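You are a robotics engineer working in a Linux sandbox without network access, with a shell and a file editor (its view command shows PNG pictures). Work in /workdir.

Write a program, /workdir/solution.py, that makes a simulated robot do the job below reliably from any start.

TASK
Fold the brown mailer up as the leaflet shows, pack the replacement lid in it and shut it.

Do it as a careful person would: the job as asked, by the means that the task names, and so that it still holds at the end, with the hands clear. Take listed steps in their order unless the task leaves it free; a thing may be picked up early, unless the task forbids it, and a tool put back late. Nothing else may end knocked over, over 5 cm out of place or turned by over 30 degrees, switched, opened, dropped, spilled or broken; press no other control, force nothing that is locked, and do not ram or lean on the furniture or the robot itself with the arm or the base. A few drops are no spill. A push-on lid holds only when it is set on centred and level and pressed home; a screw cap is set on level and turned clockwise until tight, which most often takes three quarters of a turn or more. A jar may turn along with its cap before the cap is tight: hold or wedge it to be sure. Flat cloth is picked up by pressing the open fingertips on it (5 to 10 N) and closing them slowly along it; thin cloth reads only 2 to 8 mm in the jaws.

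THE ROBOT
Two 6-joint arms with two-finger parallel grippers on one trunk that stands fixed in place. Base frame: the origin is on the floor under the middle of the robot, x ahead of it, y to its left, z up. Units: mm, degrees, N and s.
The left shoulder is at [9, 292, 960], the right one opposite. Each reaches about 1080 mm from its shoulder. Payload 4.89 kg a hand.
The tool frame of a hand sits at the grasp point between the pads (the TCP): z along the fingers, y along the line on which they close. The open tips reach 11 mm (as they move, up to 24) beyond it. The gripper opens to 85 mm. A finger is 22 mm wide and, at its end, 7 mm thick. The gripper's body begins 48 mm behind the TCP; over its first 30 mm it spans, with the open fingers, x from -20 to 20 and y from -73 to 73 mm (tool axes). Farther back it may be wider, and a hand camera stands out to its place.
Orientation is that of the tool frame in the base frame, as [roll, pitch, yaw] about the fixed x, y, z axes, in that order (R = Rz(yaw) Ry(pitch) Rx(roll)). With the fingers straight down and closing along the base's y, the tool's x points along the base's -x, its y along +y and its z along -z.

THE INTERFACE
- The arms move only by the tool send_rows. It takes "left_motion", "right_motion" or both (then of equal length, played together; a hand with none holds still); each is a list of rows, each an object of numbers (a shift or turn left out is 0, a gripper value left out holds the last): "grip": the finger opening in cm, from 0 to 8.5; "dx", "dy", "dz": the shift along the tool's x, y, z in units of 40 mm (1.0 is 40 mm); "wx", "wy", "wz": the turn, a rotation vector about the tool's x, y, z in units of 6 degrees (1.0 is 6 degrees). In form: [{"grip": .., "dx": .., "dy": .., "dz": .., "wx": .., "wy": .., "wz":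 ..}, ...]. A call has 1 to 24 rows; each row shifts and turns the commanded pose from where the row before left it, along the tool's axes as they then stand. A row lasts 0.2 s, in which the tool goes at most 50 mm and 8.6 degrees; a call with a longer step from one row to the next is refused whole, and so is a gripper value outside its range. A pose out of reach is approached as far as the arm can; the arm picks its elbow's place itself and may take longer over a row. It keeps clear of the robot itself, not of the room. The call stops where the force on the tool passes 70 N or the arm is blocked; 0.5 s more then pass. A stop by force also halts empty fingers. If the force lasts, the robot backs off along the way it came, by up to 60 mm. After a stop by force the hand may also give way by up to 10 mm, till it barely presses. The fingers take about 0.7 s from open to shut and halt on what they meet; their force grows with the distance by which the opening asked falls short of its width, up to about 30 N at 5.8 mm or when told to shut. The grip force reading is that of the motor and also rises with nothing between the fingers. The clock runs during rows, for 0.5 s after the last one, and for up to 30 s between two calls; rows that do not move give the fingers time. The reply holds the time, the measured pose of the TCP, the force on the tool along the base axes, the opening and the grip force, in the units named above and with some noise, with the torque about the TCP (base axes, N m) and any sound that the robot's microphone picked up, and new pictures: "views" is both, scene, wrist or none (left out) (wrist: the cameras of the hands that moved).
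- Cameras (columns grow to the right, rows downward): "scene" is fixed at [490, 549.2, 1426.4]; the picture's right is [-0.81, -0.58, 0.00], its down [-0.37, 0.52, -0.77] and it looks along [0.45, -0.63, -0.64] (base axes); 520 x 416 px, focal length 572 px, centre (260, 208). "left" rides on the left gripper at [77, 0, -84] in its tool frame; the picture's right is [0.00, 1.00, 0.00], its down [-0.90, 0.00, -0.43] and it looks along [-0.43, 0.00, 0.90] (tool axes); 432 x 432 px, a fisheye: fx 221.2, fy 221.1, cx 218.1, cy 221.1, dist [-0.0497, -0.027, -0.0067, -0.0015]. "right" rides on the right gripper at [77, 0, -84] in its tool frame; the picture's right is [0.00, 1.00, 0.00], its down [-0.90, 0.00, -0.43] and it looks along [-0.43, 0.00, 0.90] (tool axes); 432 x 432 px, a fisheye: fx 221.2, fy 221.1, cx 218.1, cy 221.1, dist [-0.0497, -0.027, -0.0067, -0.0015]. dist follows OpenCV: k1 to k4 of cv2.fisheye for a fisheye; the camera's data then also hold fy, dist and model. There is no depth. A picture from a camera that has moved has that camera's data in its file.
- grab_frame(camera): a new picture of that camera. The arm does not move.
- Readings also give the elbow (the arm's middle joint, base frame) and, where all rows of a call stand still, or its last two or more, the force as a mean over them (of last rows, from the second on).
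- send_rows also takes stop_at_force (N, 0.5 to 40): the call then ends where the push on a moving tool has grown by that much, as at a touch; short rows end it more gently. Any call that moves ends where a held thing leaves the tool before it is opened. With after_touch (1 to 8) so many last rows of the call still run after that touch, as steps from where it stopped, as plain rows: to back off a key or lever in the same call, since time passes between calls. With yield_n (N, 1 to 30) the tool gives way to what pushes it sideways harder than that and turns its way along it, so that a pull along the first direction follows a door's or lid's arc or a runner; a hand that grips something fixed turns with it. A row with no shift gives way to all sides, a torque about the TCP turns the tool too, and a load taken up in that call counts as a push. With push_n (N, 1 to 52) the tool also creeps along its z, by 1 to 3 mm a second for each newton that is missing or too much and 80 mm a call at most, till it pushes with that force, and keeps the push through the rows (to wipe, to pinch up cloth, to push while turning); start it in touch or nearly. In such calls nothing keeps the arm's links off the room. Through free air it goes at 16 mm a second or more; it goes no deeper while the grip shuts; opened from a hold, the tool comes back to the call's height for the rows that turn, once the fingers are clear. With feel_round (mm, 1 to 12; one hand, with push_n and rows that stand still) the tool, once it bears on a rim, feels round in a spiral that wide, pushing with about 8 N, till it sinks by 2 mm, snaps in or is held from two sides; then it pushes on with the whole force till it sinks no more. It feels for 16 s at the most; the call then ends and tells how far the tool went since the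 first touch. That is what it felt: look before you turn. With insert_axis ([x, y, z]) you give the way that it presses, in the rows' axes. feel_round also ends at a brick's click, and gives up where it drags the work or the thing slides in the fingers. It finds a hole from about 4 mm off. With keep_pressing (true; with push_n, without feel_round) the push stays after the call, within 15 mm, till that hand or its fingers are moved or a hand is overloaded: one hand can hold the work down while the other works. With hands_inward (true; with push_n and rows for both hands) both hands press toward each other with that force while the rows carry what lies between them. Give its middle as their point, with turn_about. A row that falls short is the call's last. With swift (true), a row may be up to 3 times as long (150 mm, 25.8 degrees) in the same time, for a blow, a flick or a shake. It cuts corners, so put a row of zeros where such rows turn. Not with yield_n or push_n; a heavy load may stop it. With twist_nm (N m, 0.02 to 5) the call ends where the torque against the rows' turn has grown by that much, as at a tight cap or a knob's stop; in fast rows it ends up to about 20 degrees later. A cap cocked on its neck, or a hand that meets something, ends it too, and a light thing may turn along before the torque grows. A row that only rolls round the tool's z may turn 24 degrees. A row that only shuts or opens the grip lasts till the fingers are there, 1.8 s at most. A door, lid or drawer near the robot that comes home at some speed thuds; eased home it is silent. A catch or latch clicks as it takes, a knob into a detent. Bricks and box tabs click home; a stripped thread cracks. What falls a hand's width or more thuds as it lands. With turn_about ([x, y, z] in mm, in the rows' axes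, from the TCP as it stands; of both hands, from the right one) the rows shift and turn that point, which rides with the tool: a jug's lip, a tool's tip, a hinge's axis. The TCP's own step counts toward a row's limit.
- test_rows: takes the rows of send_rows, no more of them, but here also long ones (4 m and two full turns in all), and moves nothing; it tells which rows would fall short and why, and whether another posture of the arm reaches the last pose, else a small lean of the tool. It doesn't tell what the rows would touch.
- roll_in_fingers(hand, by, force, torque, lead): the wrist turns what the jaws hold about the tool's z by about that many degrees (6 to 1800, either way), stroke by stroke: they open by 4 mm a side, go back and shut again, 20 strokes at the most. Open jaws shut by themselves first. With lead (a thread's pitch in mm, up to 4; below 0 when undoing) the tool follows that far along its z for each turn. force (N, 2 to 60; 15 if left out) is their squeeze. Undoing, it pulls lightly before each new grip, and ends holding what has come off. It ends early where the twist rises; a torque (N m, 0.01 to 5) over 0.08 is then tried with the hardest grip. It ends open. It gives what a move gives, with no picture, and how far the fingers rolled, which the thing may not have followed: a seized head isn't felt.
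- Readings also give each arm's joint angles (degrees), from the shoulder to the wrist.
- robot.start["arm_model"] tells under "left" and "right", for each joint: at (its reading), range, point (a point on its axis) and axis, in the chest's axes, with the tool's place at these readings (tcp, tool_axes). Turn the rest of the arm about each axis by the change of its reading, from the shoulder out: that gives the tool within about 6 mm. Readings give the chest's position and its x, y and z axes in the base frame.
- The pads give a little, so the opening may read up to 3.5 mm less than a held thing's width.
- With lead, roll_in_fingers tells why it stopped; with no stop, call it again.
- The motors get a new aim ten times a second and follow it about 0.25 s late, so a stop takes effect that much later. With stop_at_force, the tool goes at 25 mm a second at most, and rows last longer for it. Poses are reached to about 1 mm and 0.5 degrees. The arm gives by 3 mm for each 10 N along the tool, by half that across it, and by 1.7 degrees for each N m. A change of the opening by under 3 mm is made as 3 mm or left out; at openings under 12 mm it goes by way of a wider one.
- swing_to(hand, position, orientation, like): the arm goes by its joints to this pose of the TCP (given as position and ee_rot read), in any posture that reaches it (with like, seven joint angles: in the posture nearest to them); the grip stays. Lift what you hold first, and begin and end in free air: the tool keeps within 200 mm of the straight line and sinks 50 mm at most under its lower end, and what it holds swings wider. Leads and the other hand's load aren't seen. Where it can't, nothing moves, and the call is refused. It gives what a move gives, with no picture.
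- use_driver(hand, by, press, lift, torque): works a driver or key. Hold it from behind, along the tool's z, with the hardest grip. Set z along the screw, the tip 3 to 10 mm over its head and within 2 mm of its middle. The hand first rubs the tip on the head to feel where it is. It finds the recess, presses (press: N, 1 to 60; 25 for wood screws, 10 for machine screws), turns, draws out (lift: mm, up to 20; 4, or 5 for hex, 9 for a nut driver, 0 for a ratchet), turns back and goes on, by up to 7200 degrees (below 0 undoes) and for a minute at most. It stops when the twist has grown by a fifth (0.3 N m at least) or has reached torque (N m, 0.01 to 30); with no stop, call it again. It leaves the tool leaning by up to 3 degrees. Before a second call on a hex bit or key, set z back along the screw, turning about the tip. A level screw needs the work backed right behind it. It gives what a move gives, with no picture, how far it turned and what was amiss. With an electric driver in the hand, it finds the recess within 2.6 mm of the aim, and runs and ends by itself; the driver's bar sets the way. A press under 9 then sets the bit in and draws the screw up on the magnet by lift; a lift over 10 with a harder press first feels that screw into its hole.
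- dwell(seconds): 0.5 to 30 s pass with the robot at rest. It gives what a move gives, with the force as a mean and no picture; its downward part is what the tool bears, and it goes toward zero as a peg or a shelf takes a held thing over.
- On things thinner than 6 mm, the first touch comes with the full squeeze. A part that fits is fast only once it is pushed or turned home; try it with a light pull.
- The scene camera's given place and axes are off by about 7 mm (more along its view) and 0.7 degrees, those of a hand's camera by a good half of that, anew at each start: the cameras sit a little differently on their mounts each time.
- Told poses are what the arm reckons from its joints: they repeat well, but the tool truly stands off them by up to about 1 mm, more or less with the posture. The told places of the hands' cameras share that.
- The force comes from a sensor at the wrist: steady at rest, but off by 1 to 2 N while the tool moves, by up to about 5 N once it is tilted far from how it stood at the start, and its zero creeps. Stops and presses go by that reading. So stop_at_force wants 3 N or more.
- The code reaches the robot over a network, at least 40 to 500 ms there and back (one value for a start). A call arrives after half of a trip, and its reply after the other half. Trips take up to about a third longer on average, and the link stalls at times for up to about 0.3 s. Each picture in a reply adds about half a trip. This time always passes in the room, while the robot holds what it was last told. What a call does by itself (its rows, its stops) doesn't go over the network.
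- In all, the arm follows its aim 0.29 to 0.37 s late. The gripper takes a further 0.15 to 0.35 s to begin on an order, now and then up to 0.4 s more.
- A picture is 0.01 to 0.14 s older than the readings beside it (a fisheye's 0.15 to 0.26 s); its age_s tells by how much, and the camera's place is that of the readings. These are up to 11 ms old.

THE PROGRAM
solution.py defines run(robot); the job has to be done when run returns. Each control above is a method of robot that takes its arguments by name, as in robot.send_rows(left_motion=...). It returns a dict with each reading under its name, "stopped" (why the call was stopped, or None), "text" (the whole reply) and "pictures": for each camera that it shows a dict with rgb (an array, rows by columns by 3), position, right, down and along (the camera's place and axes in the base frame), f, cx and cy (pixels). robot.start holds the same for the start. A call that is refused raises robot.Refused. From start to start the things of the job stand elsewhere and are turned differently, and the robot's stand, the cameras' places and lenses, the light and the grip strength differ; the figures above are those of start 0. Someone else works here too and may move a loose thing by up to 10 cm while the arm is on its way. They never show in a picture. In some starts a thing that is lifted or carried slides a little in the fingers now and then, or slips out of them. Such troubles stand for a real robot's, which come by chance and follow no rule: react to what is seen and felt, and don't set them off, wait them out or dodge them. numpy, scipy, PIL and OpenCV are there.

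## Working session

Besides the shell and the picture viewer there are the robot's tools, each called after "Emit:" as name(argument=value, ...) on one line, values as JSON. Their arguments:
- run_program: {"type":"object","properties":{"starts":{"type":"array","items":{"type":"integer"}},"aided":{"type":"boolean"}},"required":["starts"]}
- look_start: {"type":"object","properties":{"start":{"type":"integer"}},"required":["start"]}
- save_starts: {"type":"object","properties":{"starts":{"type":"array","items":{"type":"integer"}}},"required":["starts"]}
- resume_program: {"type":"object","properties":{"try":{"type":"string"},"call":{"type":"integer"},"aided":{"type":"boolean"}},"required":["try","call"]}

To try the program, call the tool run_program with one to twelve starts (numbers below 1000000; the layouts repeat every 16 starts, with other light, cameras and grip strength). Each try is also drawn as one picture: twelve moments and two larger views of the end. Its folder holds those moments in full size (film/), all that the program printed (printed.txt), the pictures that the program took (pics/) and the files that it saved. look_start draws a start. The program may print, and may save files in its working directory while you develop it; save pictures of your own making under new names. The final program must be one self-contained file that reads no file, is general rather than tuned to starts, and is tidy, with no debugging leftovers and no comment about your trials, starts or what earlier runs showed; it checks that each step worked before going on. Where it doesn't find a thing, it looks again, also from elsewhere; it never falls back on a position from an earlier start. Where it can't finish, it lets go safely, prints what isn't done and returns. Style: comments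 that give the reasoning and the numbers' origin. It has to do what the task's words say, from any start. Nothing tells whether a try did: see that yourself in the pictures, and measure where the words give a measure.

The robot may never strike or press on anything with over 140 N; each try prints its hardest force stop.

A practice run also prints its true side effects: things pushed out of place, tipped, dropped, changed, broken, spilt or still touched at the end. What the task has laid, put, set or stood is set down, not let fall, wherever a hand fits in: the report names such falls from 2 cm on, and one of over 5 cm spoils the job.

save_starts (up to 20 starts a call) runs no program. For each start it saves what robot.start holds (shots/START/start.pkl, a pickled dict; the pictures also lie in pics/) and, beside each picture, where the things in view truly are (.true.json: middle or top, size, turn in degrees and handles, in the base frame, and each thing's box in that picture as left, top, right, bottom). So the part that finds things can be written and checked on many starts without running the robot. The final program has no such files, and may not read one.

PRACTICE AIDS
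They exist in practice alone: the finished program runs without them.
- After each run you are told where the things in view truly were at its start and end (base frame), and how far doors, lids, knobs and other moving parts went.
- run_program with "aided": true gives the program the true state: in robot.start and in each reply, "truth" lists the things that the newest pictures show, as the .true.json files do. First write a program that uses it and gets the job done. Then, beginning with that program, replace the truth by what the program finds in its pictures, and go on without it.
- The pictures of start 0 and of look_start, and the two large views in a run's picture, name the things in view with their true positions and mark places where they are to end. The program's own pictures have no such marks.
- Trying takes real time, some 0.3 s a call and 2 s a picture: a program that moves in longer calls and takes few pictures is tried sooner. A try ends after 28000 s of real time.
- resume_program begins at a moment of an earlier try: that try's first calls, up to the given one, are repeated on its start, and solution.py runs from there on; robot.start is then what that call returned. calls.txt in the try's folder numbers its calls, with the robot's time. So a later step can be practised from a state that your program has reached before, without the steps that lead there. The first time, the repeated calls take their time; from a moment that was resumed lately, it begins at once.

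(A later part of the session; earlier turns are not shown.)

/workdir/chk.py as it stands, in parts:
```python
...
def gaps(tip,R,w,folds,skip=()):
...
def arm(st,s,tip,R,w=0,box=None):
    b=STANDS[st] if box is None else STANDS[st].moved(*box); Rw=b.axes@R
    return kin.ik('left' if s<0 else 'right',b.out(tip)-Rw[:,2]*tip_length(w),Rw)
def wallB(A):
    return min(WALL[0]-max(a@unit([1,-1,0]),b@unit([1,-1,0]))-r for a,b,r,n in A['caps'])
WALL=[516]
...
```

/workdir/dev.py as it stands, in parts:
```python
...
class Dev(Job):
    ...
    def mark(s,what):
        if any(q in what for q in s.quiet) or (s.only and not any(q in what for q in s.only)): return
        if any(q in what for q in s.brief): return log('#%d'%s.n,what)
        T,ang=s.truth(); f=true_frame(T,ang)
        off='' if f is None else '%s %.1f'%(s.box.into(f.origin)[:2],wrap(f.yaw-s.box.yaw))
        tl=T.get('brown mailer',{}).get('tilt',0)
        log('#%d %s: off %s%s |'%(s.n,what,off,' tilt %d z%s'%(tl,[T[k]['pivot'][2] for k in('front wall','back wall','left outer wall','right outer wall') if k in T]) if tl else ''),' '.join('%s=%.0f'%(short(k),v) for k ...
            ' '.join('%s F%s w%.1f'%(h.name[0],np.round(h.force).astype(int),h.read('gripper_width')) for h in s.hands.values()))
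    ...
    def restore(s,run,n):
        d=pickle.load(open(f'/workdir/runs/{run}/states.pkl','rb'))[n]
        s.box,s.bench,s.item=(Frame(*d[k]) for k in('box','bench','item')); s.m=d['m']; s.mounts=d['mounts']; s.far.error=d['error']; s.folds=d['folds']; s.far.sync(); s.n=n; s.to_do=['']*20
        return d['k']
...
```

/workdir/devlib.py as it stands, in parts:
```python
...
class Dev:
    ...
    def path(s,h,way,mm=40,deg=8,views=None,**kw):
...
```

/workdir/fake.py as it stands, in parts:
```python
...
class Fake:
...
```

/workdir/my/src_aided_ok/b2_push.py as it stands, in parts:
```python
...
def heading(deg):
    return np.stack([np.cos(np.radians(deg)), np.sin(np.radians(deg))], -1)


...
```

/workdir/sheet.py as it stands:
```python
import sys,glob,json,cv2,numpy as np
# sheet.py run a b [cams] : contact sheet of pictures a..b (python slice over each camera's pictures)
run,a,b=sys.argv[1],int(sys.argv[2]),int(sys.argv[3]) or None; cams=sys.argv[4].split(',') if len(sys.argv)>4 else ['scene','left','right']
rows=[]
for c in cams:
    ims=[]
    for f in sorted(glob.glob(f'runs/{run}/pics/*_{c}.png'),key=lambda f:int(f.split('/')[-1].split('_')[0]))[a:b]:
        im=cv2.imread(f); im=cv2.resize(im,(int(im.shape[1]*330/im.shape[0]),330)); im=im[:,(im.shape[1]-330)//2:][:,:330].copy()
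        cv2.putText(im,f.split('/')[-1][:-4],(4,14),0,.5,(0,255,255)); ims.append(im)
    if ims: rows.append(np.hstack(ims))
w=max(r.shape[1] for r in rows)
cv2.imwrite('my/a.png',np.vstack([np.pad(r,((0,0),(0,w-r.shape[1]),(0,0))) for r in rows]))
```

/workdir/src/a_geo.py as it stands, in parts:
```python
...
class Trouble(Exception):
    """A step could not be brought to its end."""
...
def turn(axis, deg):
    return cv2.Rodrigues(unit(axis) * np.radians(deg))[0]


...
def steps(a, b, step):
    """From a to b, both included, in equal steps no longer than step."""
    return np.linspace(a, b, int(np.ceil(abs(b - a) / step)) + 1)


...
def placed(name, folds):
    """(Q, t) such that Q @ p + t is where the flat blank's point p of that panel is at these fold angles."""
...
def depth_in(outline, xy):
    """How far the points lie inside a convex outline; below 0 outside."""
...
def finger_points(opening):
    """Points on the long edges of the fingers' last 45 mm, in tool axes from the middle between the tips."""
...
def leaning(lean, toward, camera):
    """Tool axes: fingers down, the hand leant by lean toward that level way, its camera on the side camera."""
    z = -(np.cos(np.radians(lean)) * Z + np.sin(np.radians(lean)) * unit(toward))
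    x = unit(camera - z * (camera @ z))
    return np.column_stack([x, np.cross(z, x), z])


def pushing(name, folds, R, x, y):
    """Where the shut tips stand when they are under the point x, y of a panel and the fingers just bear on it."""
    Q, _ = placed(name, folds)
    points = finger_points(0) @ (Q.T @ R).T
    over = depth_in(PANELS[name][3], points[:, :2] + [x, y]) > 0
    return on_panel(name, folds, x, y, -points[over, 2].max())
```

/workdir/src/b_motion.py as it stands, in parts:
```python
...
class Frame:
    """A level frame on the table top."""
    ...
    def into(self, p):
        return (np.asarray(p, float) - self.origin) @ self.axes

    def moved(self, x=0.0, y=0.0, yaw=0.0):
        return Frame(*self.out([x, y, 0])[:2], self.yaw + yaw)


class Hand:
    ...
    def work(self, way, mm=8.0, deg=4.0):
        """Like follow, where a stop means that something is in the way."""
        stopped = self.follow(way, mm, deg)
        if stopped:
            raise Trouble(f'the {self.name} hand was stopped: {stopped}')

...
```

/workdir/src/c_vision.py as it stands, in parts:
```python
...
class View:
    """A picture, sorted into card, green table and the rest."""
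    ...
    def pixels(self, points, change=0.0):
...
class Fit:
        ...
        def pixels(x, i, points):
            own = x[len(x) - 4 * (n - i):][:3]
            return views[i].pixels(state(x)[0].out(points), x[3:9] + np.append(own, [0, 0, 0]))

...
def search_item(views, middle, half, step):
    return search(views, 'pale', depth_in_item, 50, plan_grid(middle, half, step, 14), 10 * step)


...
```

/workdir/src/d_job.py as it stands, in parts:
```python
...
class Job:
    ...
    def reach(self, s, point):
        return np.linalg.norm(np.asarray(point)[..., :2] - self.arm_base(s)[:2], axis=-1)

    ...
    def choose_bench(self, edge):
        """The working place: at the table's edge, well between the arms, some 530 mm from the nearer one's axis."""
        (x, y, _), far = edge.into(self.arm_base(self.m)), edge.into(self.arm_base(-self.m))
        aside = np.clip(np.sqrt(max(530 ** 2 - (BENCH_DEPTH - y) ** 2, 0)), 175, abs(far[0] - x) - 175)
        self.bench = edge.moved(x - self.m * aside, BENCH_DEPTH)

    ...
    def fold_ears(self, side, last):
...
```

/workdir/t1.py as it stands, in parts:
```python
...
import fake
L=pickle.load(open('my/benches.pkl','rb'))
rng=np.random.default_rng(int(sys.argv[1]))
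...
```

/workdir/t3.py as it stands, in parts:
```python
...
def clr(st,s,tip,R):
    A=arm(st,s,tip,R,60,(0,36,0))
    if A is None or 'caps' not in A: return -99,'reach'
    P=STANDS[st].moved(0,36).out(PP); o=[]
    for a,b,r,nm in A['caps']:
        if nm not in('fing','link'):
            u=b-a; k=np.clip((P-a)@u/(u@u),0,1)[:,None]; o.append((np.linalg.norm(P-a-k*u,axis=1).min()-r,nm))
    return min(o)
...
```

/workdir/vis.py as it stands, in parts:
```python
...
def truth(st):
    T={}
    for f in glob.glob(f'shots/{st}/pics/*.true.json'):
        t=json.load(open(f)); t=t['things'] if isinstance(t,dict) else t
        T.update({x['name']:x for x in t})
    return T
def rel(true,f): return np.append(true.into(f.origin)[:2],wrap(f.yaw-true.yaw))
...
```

```bash
cd /workdir && ./lastlog | cut -c1-260
```

```text
/workdir/runs/068_start26/
#285 front ear start [-70.1  27.2   9.9]: off [ 1.1 -2.1] -0.0 | Lbe=-20 Lfe=-21 Rbe=-20 Rfe=-21 back=86 flap=4 front=89 lid=-10 | l F[-4  0 32] w0.0 r F[0 0 1] w0.0
#289 front ear 0 [127.7 -68.9  22.4] [-70.1  27.1   9.9]: off [ 1.1 -2. ] -0.1 | Lfe=-21 Rbe=-20 Rfe=5 back=86 flap=4 front=89 lid=-10 | l F[-4  0 32] w0.0 r F[ 1 -1  1] w0.0
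#293 front ear 6 [121.9 -34.7  23.2] [-70.   27.2   9.9]: off [ 1.4 -1.6] 0.5 | Lbe=-20 Lfe=-21 Rbe=-20 Rfe=55 back=86 flap=4 front=93 lid=-10 | l F[-4  0 31] w0.0 r F[ 1 -1  1] w0.0
#297 front ear 12 [ 93.1 -18.4  24.5] [-70.   27.2   9.9]: off [ 1.6 -1.6] 0.5 | Lbe=-20 Lfe=-21 Rbe=-20 Rfe=104 back=86 front=91 lid=-10 | l F[-3  0 32] w0.0 r F[1 0 1] w0.0
#301 front ear 18 [ 65.2 -27.5  27.2] [-70.   27.1   9.9]: off [ 1.5 -1.6] 0.5 | Lbe=-20 Lfe=-21 Rbe=-20 Rfe=148 back=86 front=82 lid=-10 | l F[-4  0 32] w0.0 r F[2 1 1] w0.0
#305 front ear 24 [ 60.9 -31.3  26.9] [-70.   27.1   9.9]: off [ 1.5 -1.6] 0.5 | Lfe=-21 Rbe=-20 Rfe=155 back=86 front=80 lid=-10 | l F[-4  0 31] w0.0 r F[2 1 0] w0.0
#310 front ear done: off [ 1.6 -1.7] 0.4 | Lbe=-20 Lfe=-21 Rbe=-20 Rfe=92 back=86 front=80 lid=-10 | l F[-4 -1 32] w0.0 r F[0 0 1] w0.0
#317 back ear start [-70.   26.9   9.9]: off [ 1.5 -1.9] 0.5 | Lbe=-20 Lfe=-21 Rbe=-20 Rfe=92 back=86 flap=4 front=80 lid=-10 | l F[-1 -2 32] w0.0 r F[0 1 1] w0.0
#321 back ear 0 [128.4  65.1  22.6] [-70.   26.8   9.9]: off [ 1.5 -1.8] 0.4 | Lfe=-21 Rbe=8 Rfe=92 back=86 flap=4 front=80 lid=-10 | l F[-1 -2 32] w0.0 r F[0 1 0] w0.0
#325 back ear 6 [125.6  36.9  25. ] [-71.5  25.4  10.4]: off [-1.8 -7.6] -3.0 tilt 1 z[743.0, 743.0, 741.0, 744.0] | Lfe=-21 Rbe=25 Rfe=92 Ro=-4 Rt=3 back=102 flap=4 front=80 lid=-10 | l F[-6 -6 32] w
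#329 back ear 12 [102.9  21.5  27.8] [-74.1  24.3  10.5]: off [ -9.2 -16.8] -9.3 tilt 2 z[745.0, 745.0, 741.0, 749.0] | Lfe=-21 Lo=3 Rbe=43 Rfe=92 Ri=2 Ro=-8 Rt=3 back=101 flap=4 front=80 lid=-11 | l 
#333 back ear 18 [76.6 34.6 25.3] [-76.2  27.   11.1]: off [-25.8 -10.1] -5.0 tilt 1 z[744.0, 744.0, 741.0, 746.0] | Lfe=-21 Lo=2 Rbe=126 Rfe=92 Ro=-2 Rw=-2 back=91 flap=4 front=80 lid=-11 | l F[-21  
#337 back ear 24 [73.  38.8 24.2] [-76.   27.1  10.9]: off [-27.9  -8.8] -3.7 tilt 1 z[743.0, 743.0, 741.0, 745.0] | Lfe=-21 Lo=2 Rbe=128 Rfe=92 Ro=-2 Rw=-2 back=91 flap=4 front=80 lid=-11 | l F[-19  
#343 back ear done: off [-28.7 -13.1] -6.3 | Lfe=-20 Rbe=76 Rfe=92 back=88 flap=4 front=80 lid=-11 | l F[-13  -7  33] w0.0 r F[0 0 1] w0.0
```

```bash
cd /workdir && grep -n "back ear" runs/068_start26/log.txt | sed 's/.*| l F/l F/' ; cat > solution.py <<'EOF'
import sys; sys.path.insert(0,"/workdir")
from dev import *
def run(robot):
    j=Dev(robot); k=j.restore('065_start26',269)
    old=j.sweep
    def sweep(s,name,way,back_to):
        if name=='front ear': return old(s,name,way,back_to)
        h=j.hands[s]; j.mark(name+' start %s'%j.hands[-s].true_tip)
        h.work(way[:4])
        for i in range(4,12):
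            h.work(way[i:i+1]); j.mark('%s %d %s'%(name,i,h.true_tip))
        raise Trouble('x')
    j.sweep=sweep
    try: j.fold_ears(1,False)
    except Trouble: pass
EOF
```

```text
l F[-1 -2 32] w0.0 r F[0 1 1] w0.0
l F[-1 -2 32] w0.0 r F[0 1 0] w0.0
l F[-6 -6 32] w0.0 r F[9 5 4] w0.0
l F[-16 -10  35] w0.0 r F[27  0  5] w0.0
l F[-21  -3  34] w0.0 r F[33  2 -1] w0.0
l F[-19  -1  33] w0.0 r F[31  3 -3] w0.0
l F[-13  -7  33] w0.0 r F[0 0 1] w0.0
```

Emit:
resume_program(try="065_start26", call=269, aided=true)

```text
start 26: the program ran to its end; ended at 662 s after 60 calls; force stops 0; side effects: post box is still touched; post box right back ear is still touched; picture: runs/069_start26/film.png
truly, at the start (base frame, mm): brown mailer middle [732.0, -92.0, 741.0], turned -67.0 degrees; replacement lid middle [686.0, -339.0, 756.0], turned 31.0 degrees; brown mailer inside top [735.0, -91.0, 743.0], turned -67.0 degrees; brown mailer right front ear middle [699.0, -231.0, 741.0], turned to -0.0 degrees (shut 90.0, open 0.0); brown mailer left inner wall middle [659.0, 80.0, 741.0], turned to 0.0 degrees (shut 90.0, open 0.0); brown mailer left front ear middle [610.0, -19.0, 741.0], turned to -0.0 degrees (shut 90.0, open 0.0); brown mailer left wall top middle [672.0, 51.0, 741.0], turned to 0.0 degrees (shut 90.0, open 0.0); brown mailer left outer wall middle [684.0, 21.0, 741.0], turned to -0.0 degrees (shut 90.0, open 0.0); brown mailer right inner wall middle [804.0, -264.0, 741.0], turned to 0.0 degrees (shut 90.0, open 0.0); brown mailer right wall top middle [792.0, -235.0, 741.0], turned to 0.0 degrees (shut 90.0, open 0.0); brown mailer right outer wall middle [779.0, -205.0, 741.0], turned to -0.0 degrees (shut 90.0, open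 0.0); brown mailer front wall middle [653.0, -125.0, 741.0], turned to 0.0 degrees (shut 90.0, open 0.0); brown mailer left back ear middle [765.0, 46.0, 741.0], turned to 0.0 degrees (shut 90.0, open 0.0); brown mailer right back ear middle [854.0, -165.0, 741.0], turned to 0.0 degrees (shut 90.0, open 0.0); brown mailer left lid wing middle [849.0, 69.0, 741.0], turned to 0.0 degrees (shut 90.0, open 0.0); brown mailer back wall middle [811.0, -59.0, 741.0], turned to -0.0 degrees (shut 90.0, open 0.0)
truly, at the end (base frame, mm): brown mailer middle [618.0, 249.0, 742.0], turned -91.0 degrees; replacement lid middle [686.0, -339.0, 756.0], turned 31.0 degrees; brown mailer inside top [622.0, 248.0, 744.0], turned -91.0 degrees; brown mailer right back ear middle [657.0, 136.0, 769.0], turned to 28.1 degrees (shut 90.0, open 0.0); brown mailer left outer wall middle [621.0, 371.0, 742.0], turned to 0.9 degrees (shut 90.0, open 0.0); brown mailer right outer wall middle [616.0, 126.0, 742.0], turned to -2.4 degrees (shut 90.0, open 0.0); brown mailer right wall top middle [615.0, 94.0, 741.0], turned to 2.0 degrees (shut 90.0, open 0.0); brown mailer right inner wall middle [615.0, 62.0, 742.0], turned to 0.0 degrees (shut 90.0, open 0.0); brown mailer right lid wing middle [665.0, 145.0, 857.0], turned to 0.0 degrees (shut 90.0, open 0.0); brown mailer left front ear middle [550.0, 363.0, 767.0], turned to -20.6 degrees (shut 90.0, open 0.0); brown mailer right front ear middle [580.0, 160.0, 775.0], turned to 91.1 degrees (shut 90.0, open 0.0); brown mailer front wall middle [557.0, 250.0, 771.0], turned to 79.8 degrees (shut 90.0, open 0.0); brown mailer lid middle [667.0, 249.0, 855.0], turned to -9.7 degrees (shut 90.0, open 0.0); brown mailer tuck flap middle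 [667.0, 250.0, 935.0], turned to 4.1 degrees (shut 90.0, open 0.0)
truly, parts that move: brown mailer right front ear turns from 90 (shut) to 0 (open) degrees: -0 at the start, -20.7 to 153.3 on the way, 91.1 at the end; brown mailer left inner wall turns from 90 (shut) to 0 (open) degrees: 0 at the start, 0 to 0 on the way, -0 at the end; brown mailer left front ear turns from 90 (shut) to 0 (open) degrees: -0 at the start, -20.7 to -0 on the way, -20.6 at the end; brown mailer left wall top turns from 90 (shut) to 0 (open) degrees: 0 at the start, 0 to 0 on the way, -0 at the end; brown mailer left outer wall turns from 90 (shut) to 0 (open) degrees: -0 at the start, -0 to 0.9 on the way, 0.9 at the end; brown mailer right inner wall turns from 90 (shut) to 0 (open) degrees: 0 at the start, 0 to 0 on the way, 0 at the end; brown mailer right wall top turns from 90 (shut) to 0 (open) degrees: 0 at the start, -0.1 to 2 on the way, 2 at the end; brown mailer right outer wall turns from 90 (shut) to 0 (open) degrees: -0 at the start, -2.7 to -0 on the way, -2.4 at the end
```

```bash
cd /workdir && ./lastlog | cut -c1-300; python3 sheet.py $(ls runs | tail -1) -8 -4
```

```text
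/workdir/runs/069_start26/
#285 front ear held: off [ 1.1 -2.1] 0.1 | Lbe=-20 Lfe=-21 Rbe=-20 Rfe=153 back=86 front=80 lid=-10 | l F[-2  0 33] w0.0 r F[1 1 0] w0.0
#289 front ear done: off [ 1.1 -2.1] 0.1 | Lbe=-20 Lfe=-21 Rbe=-20 Rfe=91 back=86 front=80 lid=-10 | l F[-3  0 33] w0.0 r F[1 1 0] w0.0
#296 back ear start [-70.4  26.   10. ]: off [ 1.1 -2.1] 0.1 | Lbe=-20 Lfe=-21 Rbe=-20 Rfe=91 back=86 flap=4 front=80 lid=-10 | l F[-2 -1 33] w0.0 r F[-1  1  1] w0.0
#301 back ear 4 [126.5  71.   22.1]: off [ 1.  -2.1] 0.1 | Lfe=-21 Rfe=91 back=86 flap=4 front=80 lid=-10 | l F[-2 -1 33] w0.0 r F[0 2 1] w0.0
#305 back ear 5 [127.9  64.2  22.5]: off [ 1.  -2.1] 0.1 | Lfe=-21 Rbe=8 Rfe=91 back=86 flap=4 front=80 lid=-10 | l F[-2 -1 33] w0.0 r F[0 2 1] w0.0
#309 back ear 6 [128.8  59.1  22.4]: off [ 1.1 -2.1] 0.1 | Lfe=-21 Rbe=15 Rfe=91 back=87 flap=4 front=80 lid=-10 | l F[-2 -1 33] w0.0 r F[0 1 0] w0.0
#313 back ear 7 [129.1  54.6  22.5]: off [ 1.  -2.3] 0.0 | Lfe=-21 Rbe=20 Rfe=91 back=91 flap=4 front=80 lid=-10 | l F[-3 -1 33] w0.0 r F[2 1 1] w0.0
#317 back ear 8 [128.8  49.4  22.2]: off [ 1.  -2.2] 0.0 | Lfe=-21 Rbe=24 Rfe=91 flap=4 front=80 lid=-10 | l F[-3 -2 33] w0.0 r F[1 1 0] w0.0
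#321 back ear 9 [128.7  45.6  24.2]: off [ 0.4 -4.2] -1.1 | Lfe=-21 Rbe=24 Rfe=91 flap=4 front=80 lid=-10 | l F[-4 -3 34] w0.0 r F[5 4 2] w0.0
#325 back ear 10 [127.3  41.   24.6]: off [-0.3 -5.9] -2.0 tilt 1 z[742.0, 741.0, 743.0] | Lfe=-21 Rbe=25 Rfe=91 Ro=-2 Rt=2 flap=4 front=80 lid=-10 | l F[-6 -4 34] w0.0 r F[7 5 5] w0.0
#329 back ear 11 [125.2  35.9  24.7]: off [-1.5 -7.8] -3.2 tilt 1 z[742.0, 741.0, 743.0] | Lfe=-21 Rbe=28 Rfe=91 Ro=-2 Rt=2 flap=4 front=80 lid=-10 | l F[-6 -6 34] w0.0 r F[10  4  3] w0.0
```

View /workdir/my/a.png

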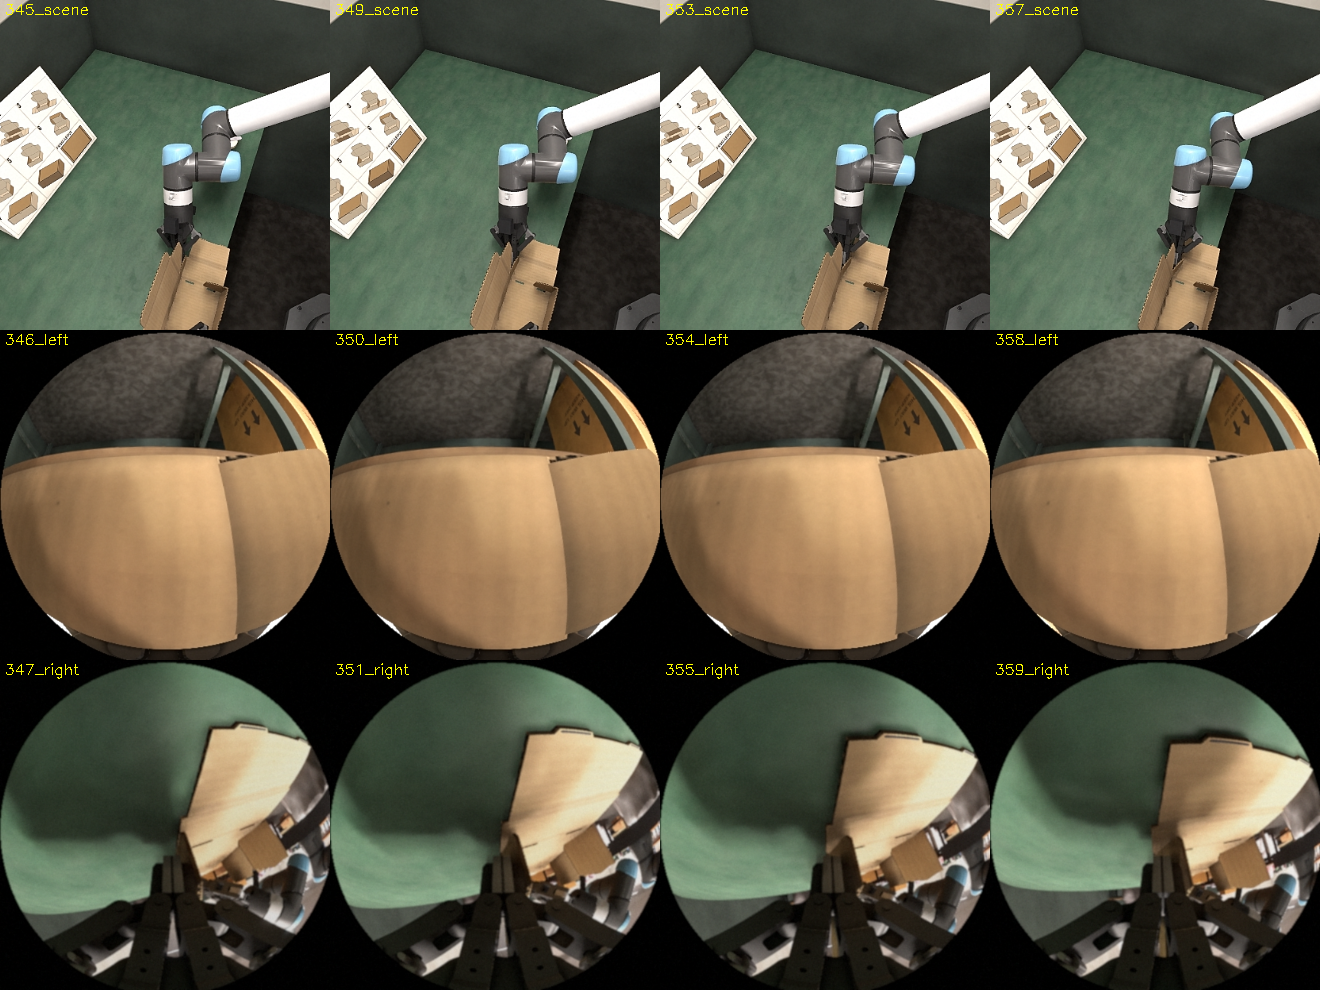

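```bash
cd /workdir && cat > t4.py <<'EOF'
from chk import *
def axes(lean,toward,camera): return leaning(lean,vec(*heading(toward),0),vec(*heading(camera),0))
for cam in ((0,-62),(-170,-102)):
  marks=-20,10,45,85,150
  for a in steps(-32,154,8)[2:16]:
    R=axes(np.interp(a,[60,150],[42,32]),np.interp(a,marks,[30,18,-4,-25,-32]),np.interp(a,[50,130],cam))
    f={'back':np.interp(a,[90,150],[89,81]),('back ear',1):a}
    tip=pushing(('back ear',1),f,R,127,78)
    f.update({'back':86,'lid':-10,'front':80,('front ear',1):91})
    Q,t=placed(('back ear',1),{**f,'back':89}); L=(tip+finger_points(0)@R.T-t)@Q; ins=depth_in(PANELS['back ear',1][3],L[:,:2])>0; c=L[ins][L[ins,2].argmax()]
    print('%4.0f'%a,tip,'contact',c,' '.join('%s-%s %.0f'%(p,n,g) for g,p,n in gaps(tip,R,0,f)[:4]))
EOF
python3 t4.py
```

```text
 -16 [120.7  83.6  22.5] contact [136.6  82.9   0. ] fing-Rbe -3 link-Rw 14 link-Rbe 16 fing-Ro 24
  -9 [124.2  78.1  22.6] contact [138.6  82.2   0. ] fing-Rbe -3 link-Rbe 16 link-Rw 19 fing-Ro 20
  -1 [126.7  71.8  22.7] contact [140.4  81.5  -0. ] fing-Rbe -3 fing-Ro 16 link-Rbe 17 box-Rw 21
   7 [128.2  65.   22.9] contact [142.   80.8   0. ] fing-Rbe -3 fing-Ro 14 link-Rbe 17 fing-Rt 19
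  14 [128.8  59.1  23. ] contact [126.3  93.7   0. ] fing-Rbe -3 fing-Ro 13 link-Rbe 18 fing-Rt 18
  22 [129.1  54.6  23. ] contact [128.4  93.    0. ] fing-Rbe -3 fing-Ro 12 fing-Rt 18 link-Rbe 19
  30 [128.7  49.9  23.1] contact [130.5  92.1   0. ] fing-Rbe -3 fing-Ro 12 fing-Rt 19 link-Rbe 20
  38 [127.5  44.9  23.2] contact [132.8  91.2   0. ] fing-Rbe -3 fing-Ro 13 fing-Rt 20 link-Rbe 20
  46 [125.4  39.7  23.3] contact [135.   90.2   0. ] fing-Rbe -3 fing-Ro 13 link-Rbe 21 fing-Rt 22
  53 [122.3  34.7  23.4] contact [136.3  89.8   0. ] fing-Rbe -3 fing-Ro 13 link-Rbe 21 fing-Rt 24
  61 [118.6  30.3  23.5] contact [136.4  90.3   0. ] fing-Rbe -3 fing-Ro 13 link-Rbe 22 fing-Rt 26
  69 [114.4  26.5  23.5] contact [136.3  90.7   0. ] fing-Rbe -3 fing-Ro 13 link-Rbe 22 link-Rw 28
  76 [109.7  23.4  23.6] contact [136.2  91.    0. ] fing-Rbe -3 fing-Ro 13 link-Rbe 23 fing-Rfe 24
  84 [104.7  21.   23.6] contact [136.1  91.3   0. ] fing-Rbe -3 fing-Ro 13 fing-Rfe 20 fing-base 21
 -16 [121.   82.5  22.5] contact [139.   80.7   0. ] fing-Rbe -3 link-Rbe 16 link-Rw 21 cam-Rw 21
  -9 [124.4  76.5  22.7] contact [140.8  79.9   0. ] fing-Rbe -3 cam-Rw 12 link-Rbe 16 fing-Ro 19
  -1 [126.8  69.9  22.8] contact [125.5  93.3  -0. ] fing-Rbe -3 cam-Rw 8 fing-Ro 15 link-Rbe 16
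   7 [128.3  65.5  22.8] contact [127.3  92.8   0. ] fing-Rbe -3 cam-Rw 8 fing-Ro 14 link-Rbe 17
  14 [129.3  60.9  22.9] contact [129.4  92.1   0. ] fing-Rbe -3 cam-Rw 9 fing-Ro 13 fing-Rt 18
  22 [129.6  55.9  23. ] contact [131.6  91.1   0. ] fing-Rbe -3 cam-Rw 11 fing-Ro 13 fing-Rt 18
  30 [129.1  50.6  23.1] contact [133.9  90.1   0. ] fing-Rbe -3 fing-Ro 12 fing-Rt 18 link-Rbe 20
  38 [127.7  45.   23.2] contact [136.1  89.    0. ] fing-Rbe -3 fing-Ro 12 fing-Rt 19 link-Rbe 20
  46 [125.2  39.5  23.3] contact [138.1  87.8   0. ] fing-Rbe -3 fing-Ro 12 fing-Rt 20 link-Rw 20
  53 [121.6  34.2  23.4] contact [132.3  83.8   0. ] fing-Rbe -3 fing-Ro 12 link-Rw 14 link-Rbe 21
  61 [117.4  29.6  23.5] contact [135.   82.1   0. ] fing-Rbe -3 fing-Ro 12 link-Rw 17 link-Rbe 22
  69 [112.9  26.   23.5] contact [125.7  87.5   0. ] fing-Rbe -3 fing-Ro 13 link-Rw 20 link-Rbe 23
  76 [109.3  23.3  23.6] contact [128.2  86.8   0. ] fing-Rbe -3 fing-Ro 13 link-Rw 19 fing-Rfe 23
  84 [104.7  21.   23.6] contact [130.6  85.9   0. ] fing-Rbe -3 fing-Ro 14 fing-Rfe 18 fing-base 21
```

```bash
cd /workdir
cat > t5.py <<'EOF'
from vis import *
import fake
L=pickle.load(open('my/benches.pkl','rb'))
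ims=[]
for st in range(16):
    j=Job(fake.Fake(st)); T=truth(st); m=T['brown mailer']; box=Frame(*m['centre'][:2],m['yaw']); j.choose_bench(Frame(*L[st]).moved(0,-35))
    views=[View(*n) for n in j.robot.start['pictures'].items()]
    g=np.stack(np.broadcast_arrays(np.arange(-640,720,4.)[None],np.arange(760,-120,-4.)[:,None],0),-1)
    im=np.zeros(g.shape,np.float32); best=np.zeros(g.shape[:2])
    for v in views[::-1]:
        uv=v.pixels(j.bench.out(g)); c=v.at(v.rgb,uv); q=v.at(np.maximum(v.green*1.0,np.maximum(v.card,v.pale)*(0.9 if v.name=='scene' else .7)),uv)
        im[q>best]=c[q>best]; best=np.maximum(best,q)
    im=np.ascontiguousarray(im[...,::-1].astype(np.uint8))
    for p in RIM: cv2.circle(im,(int((p[0]+640)/4),int((760-p[1])/4)),1,(0,0,255),-1)
    cv2.circle(im,(int((215+640)/4),int((760-280)/4)),7,(255,0,0),1)
    it=T.get('replacement lid',dict(centre=(840,288,750),yaw=-167))
    cv2.putText(im,'%d'%st,(4,14),0,.5,(0,255,255)); ims.append(im)
    print(st,'blank',rel(j.bench,box),'item',j.bench.into(it['centre'])[:2],'reach',[int(j.reach(s,it['centre'])) for s in(-1,1)])
cv2.imwrite('my/a.png',np.vstack([np.hstack(ims[i:i+4]) for i in range(0,16,4)]))
EOF
python3 t5.py
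```

```text
0 blank [366.9 157.5  39.4] item [632.3  94. ] reach [1039, 663]
1 blank [358.2 110.7  16.4] item [656.2 114.8] reach [1072, 672]
2 blank [139.8  73.8   8.5] item [446.1 151.7] reach [954, 749]
3 blank [-133.9  151.7   52.6] item [83.9 63.2] reach [634, 995]
4 blank [-152.5  160.1   -9. ] item [225.8 170.7] reach [791, 1053]
5 blank [-202.    61.6   -6.1] item [75.9 54.8] reach [623, 991]
6 blank [259.5 183.4 -92.1] item [594.6 204.7] reach [1085, 770]
7 blank [-243.2  169.8   42.8] item [224.   77.2] reach [757, 1003]
8 blank [-293.2  157.2    8.2] item [ 2.8 39.4] reach [538, 939]
9 blank [-235.6   91.   -10.1] item [ 45.2 127.8] reach [621, 1019]
10 blank [336.4  95.1  23.1] item [583.4  49.3] reach [983, 631]
11 blank [293.7 124.4  26.8] item [629.1 226.1] reach [1127, 794]
12 blank [217.3 100.  -20.3] item [489.6 156.7] reach [976, 740]
13 blank [-194.9  163.5  -22.8] item [114.7 173.3] reach [703, 1048]
14 blank [-204.7  137.2  -42.4] item [-13.5  67.4] reach [533, 967]
15 blank [252.2 131.1 -42.9] item [448.2 124.6] reach [930, 721]
```

View /workdir/my/a.png

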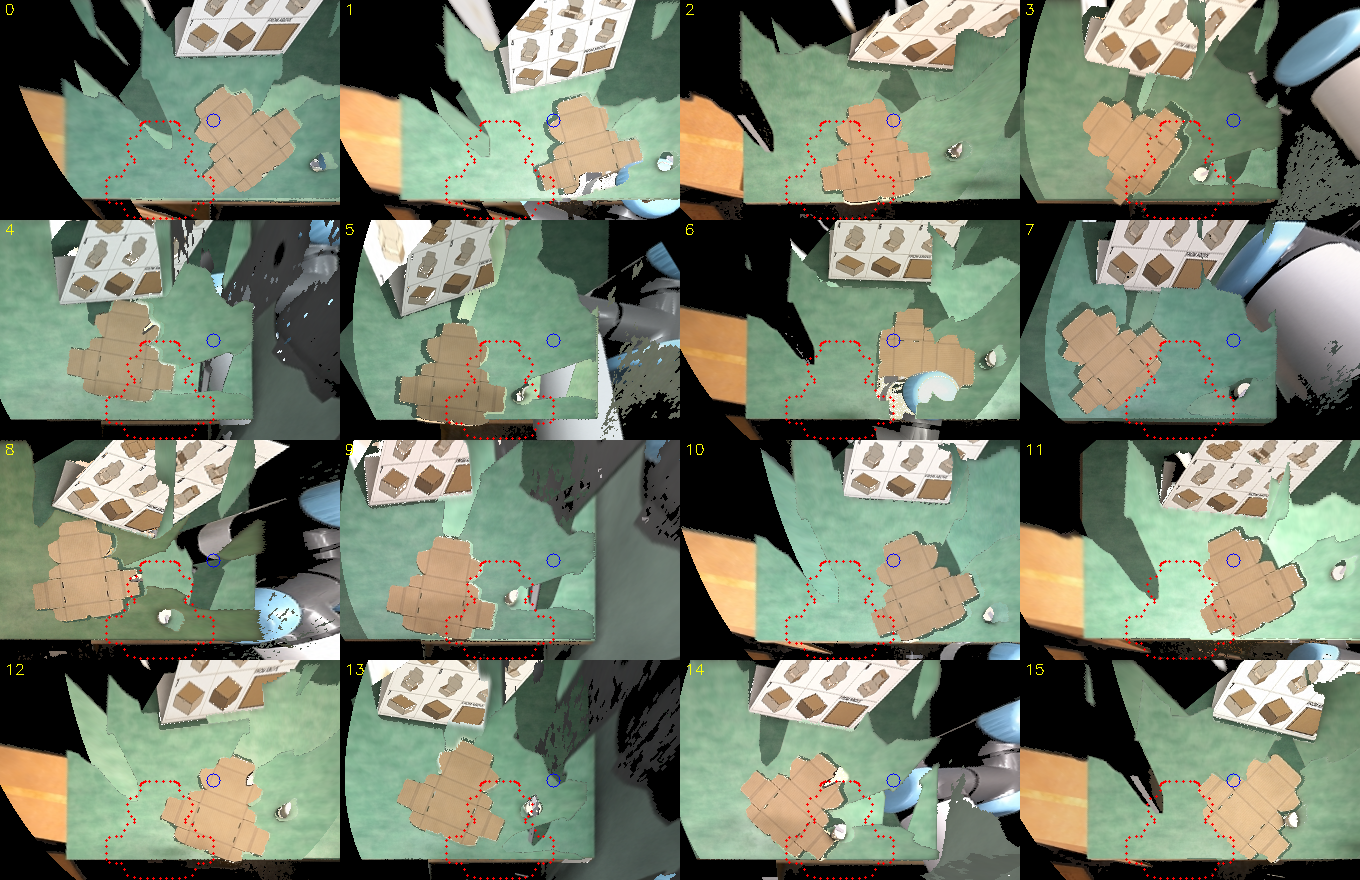

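```bash
cd /workdir && head -12 runs/065_start30/log.txt | cut -c1-200; ls runs/065_start30/pics/*left.png | head -12; cat runs/065_start30/pics/033_left.json 2>/dev/null | head -c 900
```

```text
#17 survey 1.39 0.81 [ 2.  -0.4 10.   0.1 -0.  -0. ]
#24 item 1.48
   find_item off [ 6.4  2.8 13. ] at [-8.3 63. ]
   measure_item False off [ 6.4  2.8 13. ]
#39 item 1.49
   find_item off [ 6.3  2.8 13. ] at [-8.6 63. ]
   measure_item False off [ 6.3  2.8 13. ]
#54 item 1.46
   find_item off [ 6.4  2.8 13. ] at [-8.5 63.3]
   measure_item False off [ 6.4  2.8 13. ]
#69 item 1.46
   find_item off [ 6.3  2.5 13. ] at [-9.7 63.2]
runs/065_start30/pics/000_left.png
runs/065_start30/pics/008_left.png
runs/065_start30/pics/015_left.png
runs/065_start30/pics/020_left.png
runs/065_start30/pics/025_left.png
runs/065_start30/pics/027_left.png
runs/065_start30/pics/035_left.png
runs/065_start30/pics/042_left.png
runs/065_start30/pics/044_left.png
runs/065_start30/pics/052_left.png
runs/065_start30/pics/059_left.png
runs/065_start30/pics/061_left.png
```

```bash
cd /workdir && cat >> vis.py <<'EOF'
def pic(run,name):
    d=json.load(open(f'runs/{run}/pics/{name}.json')); d={k:(np.array(v) if isinstance(v,list) else v) for k,v in d.items()}
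    d['rgb']=cv2.imread(f'runs/{run}/pics/{name}.png')[...,::-1].copy(); return View(name.split('_')[1],d)
def masks(v): return np.uint8(np.dstack([v.pale,v.green*.6,v.card])*255)
EOF
cat runs/065_start30/pics/035_left.json | head -c 700; cat > t6.py <<'EOF'
from vis import *
vs=[pic('065_start30',n) for n in('008_left','015_left','020_left','035_left')]
cv2.imwrite('my/a.png',np.vstack([np.hstack([v.rgb[...,::-1].astype(np.uint8) for v in vs]),np.hstack([masks(v) for v in vs])])[:,:])
T=truth(14); print(T['replacement lid']); print(search_item(vs[-1:],np.array(T['replacement lid']['centre']),200,2))
EOF
python3 t6.py
```

```text
{"position": [601.1, 376.9, 1080.0], "right": [0.9958, 0.0915, 0.0012], "down": [0.0817, -0.8954, 0.4377], "along": [0.0411, -0.4358, -0.8991], "f": 221.2, "cx": 218.1, "cy": 221.1, "fy": 221.1, "dist": [-0.0497, -0.027, -0.0067, -0.0015], "model": "fisheye", "age_s": 0.234}{'name': 'replacement lid', 'centre': [593.0, 388.0, 756.0], 'size': [73.0, 59.0, 32.0], 'yaw': -73.0, 'tilt': 0, 'foot_top_z': [740.0, 772.0], 'box': [97, 250, 127, 279]}
(<dev.Frame object at 0x7f254301d7f0>, np.float32(1.0725039))
```

View /workdir/my/a.png

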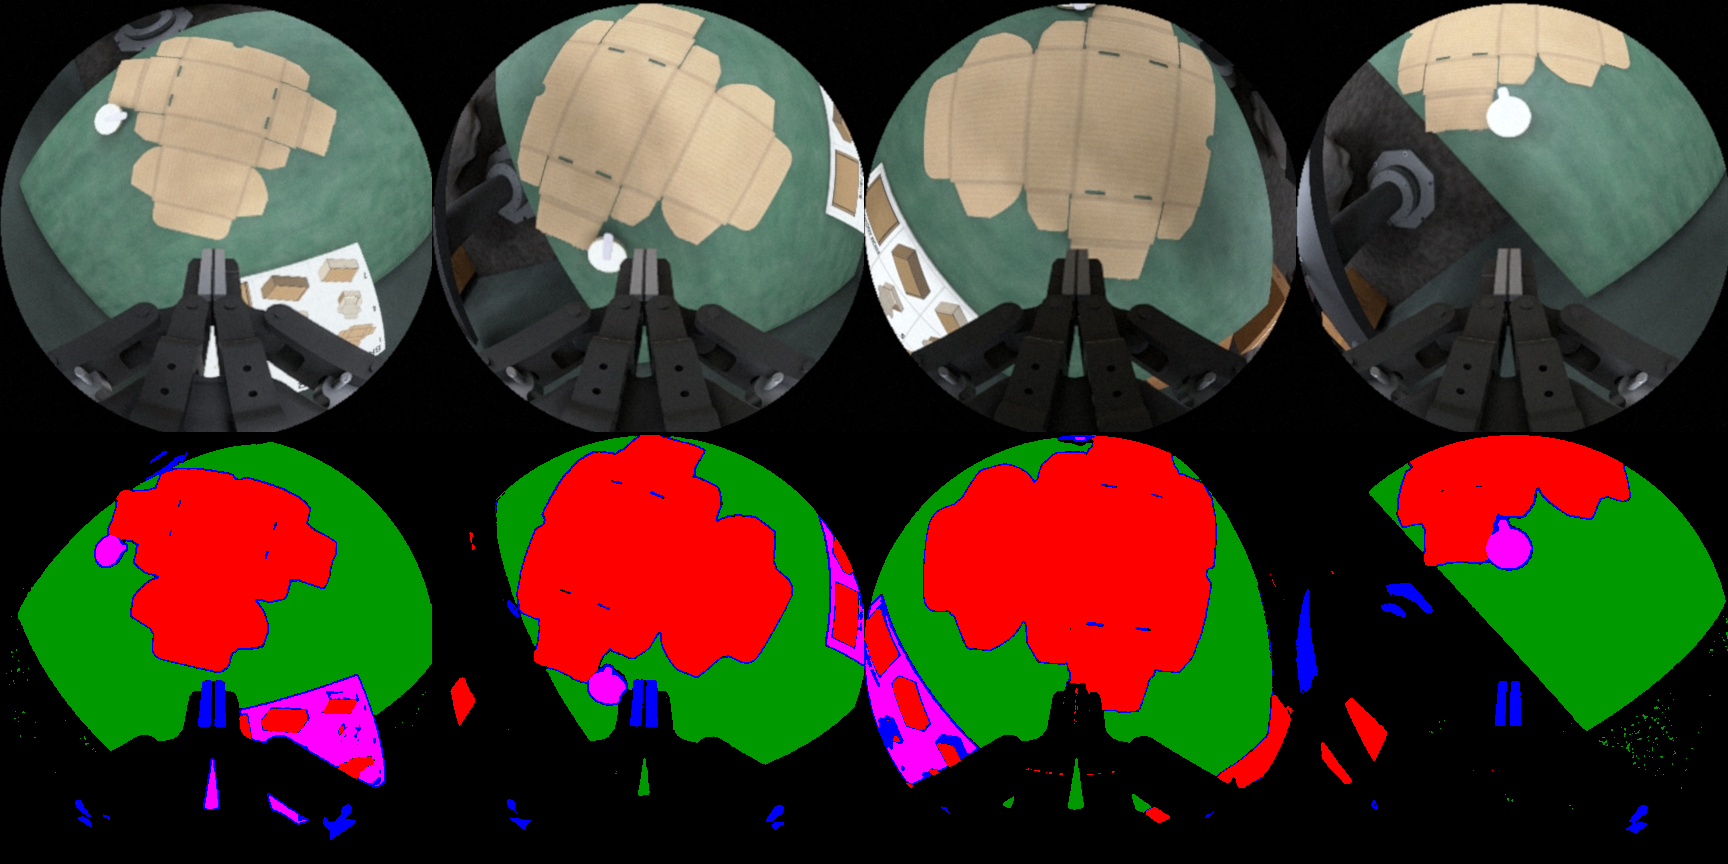

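```bash
cd /workdir && cat > t4.py <<'EOF'
from t3 import *
for st in 'C',:
  for a in (0,30,45,60,90,120):
    w=turn(Z,a)@-Y; R=leaning(17,w,w); print('way',a)
    for y in (280,200,130,60,-20):
        def one(x):
            A=arm(st,-1,vec(x,y,6),R,60,(0,36,0)); WALL[0]=548
            return '%4.0f %-4s'%clr(st,-1,vec(x,y,6),R)+(' q%4d w%3d'%(A['q7'],wallB(A)) if A and 'caps' in A else '')
        print('   y',y,' | '.join(one(x) for x in (165,215,260,310)))
EOF
python3 t4.py; cat > t6.py <<'EOF'
from chk import *
def axes(lean,toward,camera): return leaning(lean,vec(*heading(toward),0),vec(*heading(camera),0))
def rep(wall,a,R,x,y):
    n=(wall+' ear',1); f={wall:np.interp(a,[90,150],[89,81]),n:a}
    tip=pushing(n,f,R,x,y); Q,t=placed(n,f); L=(tip+finger_points(0)@R.T-t)@Q; ins=depth_in(PANELS[n][3],L[:,:2])>0; c=L[ins][L[ins,2].argmax()]
    return '%3.0f:r%.0f,h%.0f,z%.0f'%(a,c[0]-89.8,abs(c[1])-56.5,(tip+finger_points(0)@R.T)[:,2].min())
marks=-20,10,45,85,150
for x,y in((127,78),(131,71)):
  for cam in ((0,-62),(-170,-102),(-30,-62),(25,-62),(-145,-102)):
    print('back',x,y,cam,' '.join(rep('back',a,axes(np.interp(a,[60,150],[42,32]),np.interp(a,marks,[30,18,-4,-25,-32]),np.interp(a,[50,130],cam)),x,y) for a in (0,10,20,30,45,60,90,120,150)))
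  for l in 28,15: print('front',x,y,l,' '.join(rep('front',a,axes(l,10,-63),x,-y) for a in (0,10,20,30,45,60,90,120,150)))
EOF
python3 t6.py
```

```text
way 0
   y 280   30 w2   q  36 w148 |   50 w2   q  39 w 98 |   79 fore q  41 w 53 |   51 fore q  44 w  3
   y 200  -11 w2   q  40 w148 |   22 w2   q  43 w 98 |   52 w1   q  45 w 53 |   55 fore q  48 w  3
   y 130  -14 w1   q  44 w148 |   -1 w1   q  47 w 98 |   24 w1   q  49 w 53 |   41 fore q  52 w  3
   y 60  -12 w1   q  49 w148 |  -11 w1   q  51 w 98 |    4 w1   q  54 w 53 |   41 w1   q  56 w  3
   y -20   21 w1   q  55 w148 |   16 w1   q  57 w 98 |   26 w1   q  59 w 53 |   58 w1   q  61 w  3
way 30
   y 280   57 w2   q  68 w135 |   86 w2   q  71 w 85 |   66 fore q  73 w 40 |  -99 reach
   y 200   24 w2   q  72 w135 |   60 w1   q  75 w 85 |   69 fore q  77 w 40 |   54 fore q  80 w -9
   y 130    9 w1   q  76 w135 |   32 w1   q  79 w 85 |   50 fore q  81 w 40 |   59 fore q  83 w -9
   y 60    3 w1   q  81 w135 |   14 w1   q  84 w 85 |   41 w1   q  86 w 40 |   69 fore q  88 w -9
   y -20   21 w1   q  87 w135 |   26 w1   q  89 w 85 |   52 w1   q  91 w 40 |   93 w1   q  93 w -9
way 45
   y 280   77 w2   q  84 w119 |   86 fore q  87 w 69 |   44 fore q  89 w 24 |  -99 reach
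   y 200   43 w2   q  88 w119 |   80 w1   q  91 w 69 |   73 fore q  93 w 24 |   43 fore q  95 w-25
   y 130   25 w1   q  92 w119 |   52 w1   q  95 w 69 |   62 fore q  97 w 24 |   63 fore q  99 w-25
   y 60   13 w1   q  97 w119 |   31 w1   q  99 w 69 |   57 fore q 101 w 24 |   77 fore q 103 w-25
   y -20   21 w1   q 102 w119 |   35 w1   q 105 w 69 |   65 w1   q 106 w 24 |  104 fore q 108 w-25
way 60
   y 280   98 w2   q 100 w101 |   76 fore q 103 w 51 |  -99 reach |  -99 reach
   y 200   62 w2   q 104 w101 |   88 fore q 106 w 51 |   72 fore q 109 w  6 |  -99 reach
   y 130   42 w1   q 108 w101 |   67 fore q 110 w 51 |   71 fore q 112 w  6 |   60 fore q 114 w-43
   y 60   25 w1   q 112 w101 |   48 fore q 114 w 51 |   68 fore q 116 w  6 |   80 fore q 118 w-43
   y -20   24 w1   q 117 w101 |   43 w1   q 120 w 51 |   76 w1   q 121 w  6 |  107 fore q 123 w-43
way 90
   y 280   95 fore q 130 w 86 |  -99 reach |  -99 reach |  -99 reach
   y 200   97 w2   q 133 w 86 |   92 fore q 136 w 36 |   40 fore q 138 w -8 |  -99 reach
   y 130   74 w1   q 137 w 86 |   88 fore q 139 w 36 |   78 fore q 141 w -8 |  -99 reach
   y 60   49 w1   q 140 w 86 |   70 fore q 143 w 36 |   79 fore q 145 w -8 |   74 fore q 147 w-58
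   y -20   35 w1   q 145 w 86 |   57 w1   q 148 w 36 |   86 fore q 149 w -8 |  102 fore q 151 w-58
way 120
   y 280   76 fore q 157 w101 |  -99 reach |  -99 reach |  -99 reach
   y 200  117 fore q 160 w101 |   86 fore q 163 w 51 |  -99 reach |  -99 reach
   y 130   85 w2   q 164 w101 |  101 fore q 166 w 51 |   81 fore q 168 w  6 |  -99 reach
   y 60   62 w1   q 167 w101 |   84 fore q 169 w 51 |   84 fore q 171 w  6 |   67 fore q 173 w-43
   y -20   42 w1   q 172 w101 |   63 fore q 174 w 51 |   81 fore q 176 w  6 |   91 fore q 177 w-43
back 127 78 (0, -62)   0:r51,h25,z15  10:r53,h24,z15  20:r38,h37,z16  30:r41,h36,z16  45:r45,h34,z17  60:r47,h34,z17  90:r39,h28,z17 120:r39,h28,z20 150:r29,h28,z21
back 127 78 (-170, -102)   0:r36,h37,z15  10:r38,h36,z16  20:r41,h35,z16  30:r44,h34,z16  45:r48,h31,z16  60:r45,h26,z16  90:r41,h37,z18 120:r29,h37,z22 150:r35,h28,z22
back 127 78 (-30, -62)   0:r44,h31,z16  10:r47,h30,z16  20:r49,h29,z16  30:r51,h28,z16  45:r35,h38,z16  60:r38,h38,z16  90:r41,h37,z17 120:r38,h29,z20 150:r29,h28,z21
back 127 78 (25, -62)   0:r40,h34,z16  10:r43,h33,z16  20:r46,h32,z16  30:r49,h30,z16  45:r43,h26,z16  60:r44,h26,z16  90:r42,h29,z17 120:r39,h28,z20 150:r29,h28,z21
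back 127 78 (-145, -102)   0:r43,h32,z15  10:r46,h31,z15  20:r49,h29,z15  30:r51,h28,z15  45:r45,h24,z16  60:r37,h30,z17  90:r43,h36,z19 120:r30,h37,z21 150:r35,h28,z22
front 127 78 28   0:r53,h36,z19  10:r53,h30,z19  20:r52,h24,z19  30:r33,h28,z19  45:r33,h36,z19  60:r37,h36,z19  90:r43,h36,z20 120:r27,h34,z22 150:r33,h35,z23
front 127 78 15   0:r50,h42,z20  10:r52,h41,z21  20:r51,h27,z21  30:r32,h26,z21  45:r31,h33,z21  60:r34,h33,z21  90:r42,h33,z21 120:r27,h33,z24 150:r34,h34,z25
back 131 71 (0, -62)   0:r46,h24,z8  10:r48,h24,z8  20:r42,h30,z9  30:r45,h29,z9  45:r49,h27,z10  60:r51,h27,z10  90:r43,h21,z10 120:r43,h21,z13 150:r33,h21,z14
back 131 71 (-170, -102)   0:r40,h30,z8  10:r42,h29,z9  20:r45,h28,z9  30:r48,h27,z9  45:r52,h24,z9  60:r49,h19,z9  90:r45,h30,z11 120:r33,h30,z15 150:r39,h21,z16
back 131 71 (-30, -62)   0:r48,h24,z9  10:r51,h23,z9  20:r53,h22,z9  30:r46,h26,z9  45:r39,h31,z9  60:r42,h31,z9  90:r45,h30,z10 120:r42,h22,z13 150:r33,h21,z14
back 131 71 (25, -62)   0:r44,h27,z9  10:r47,h26,z9  20:r50,h25,z9  30:r53,h23,z9  45:r47,h19,z9  60:r48,h19,z9  90:r46,h22,z10 120:r43,h21,z13 150:r33,h21,z14
back 131 71 (-145, -102)   0:r47,h25,z8  10:r50,h24,z8  20:r53,h22,z8  30:r46,h19,z8  45:r49,h17,z9  60:r41,h23,z10  90:r47,h29,z12 120:r34,h30,z15 150:r39,h21,z16
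front 131 71 28   0:r53,h21,z12  10:r52,h17,z12  20:r52,h17,z12  30:r37,h21,z12  45:r37,h29,z12  60:r41,h29,z12  90:r47,h29,z13 120:r31,h27,z15 150:r37,h28,z17
front 131 71 15   0:r53,h33,z13  10:r53,h22,z14  20:r52,h19,z14  30:r36,h19,z14  45:r35,h26,z14  60:r38,h26,z14  90:r46,h26,z14 120:r31,h26,z17 150:r38,h27,z19
```

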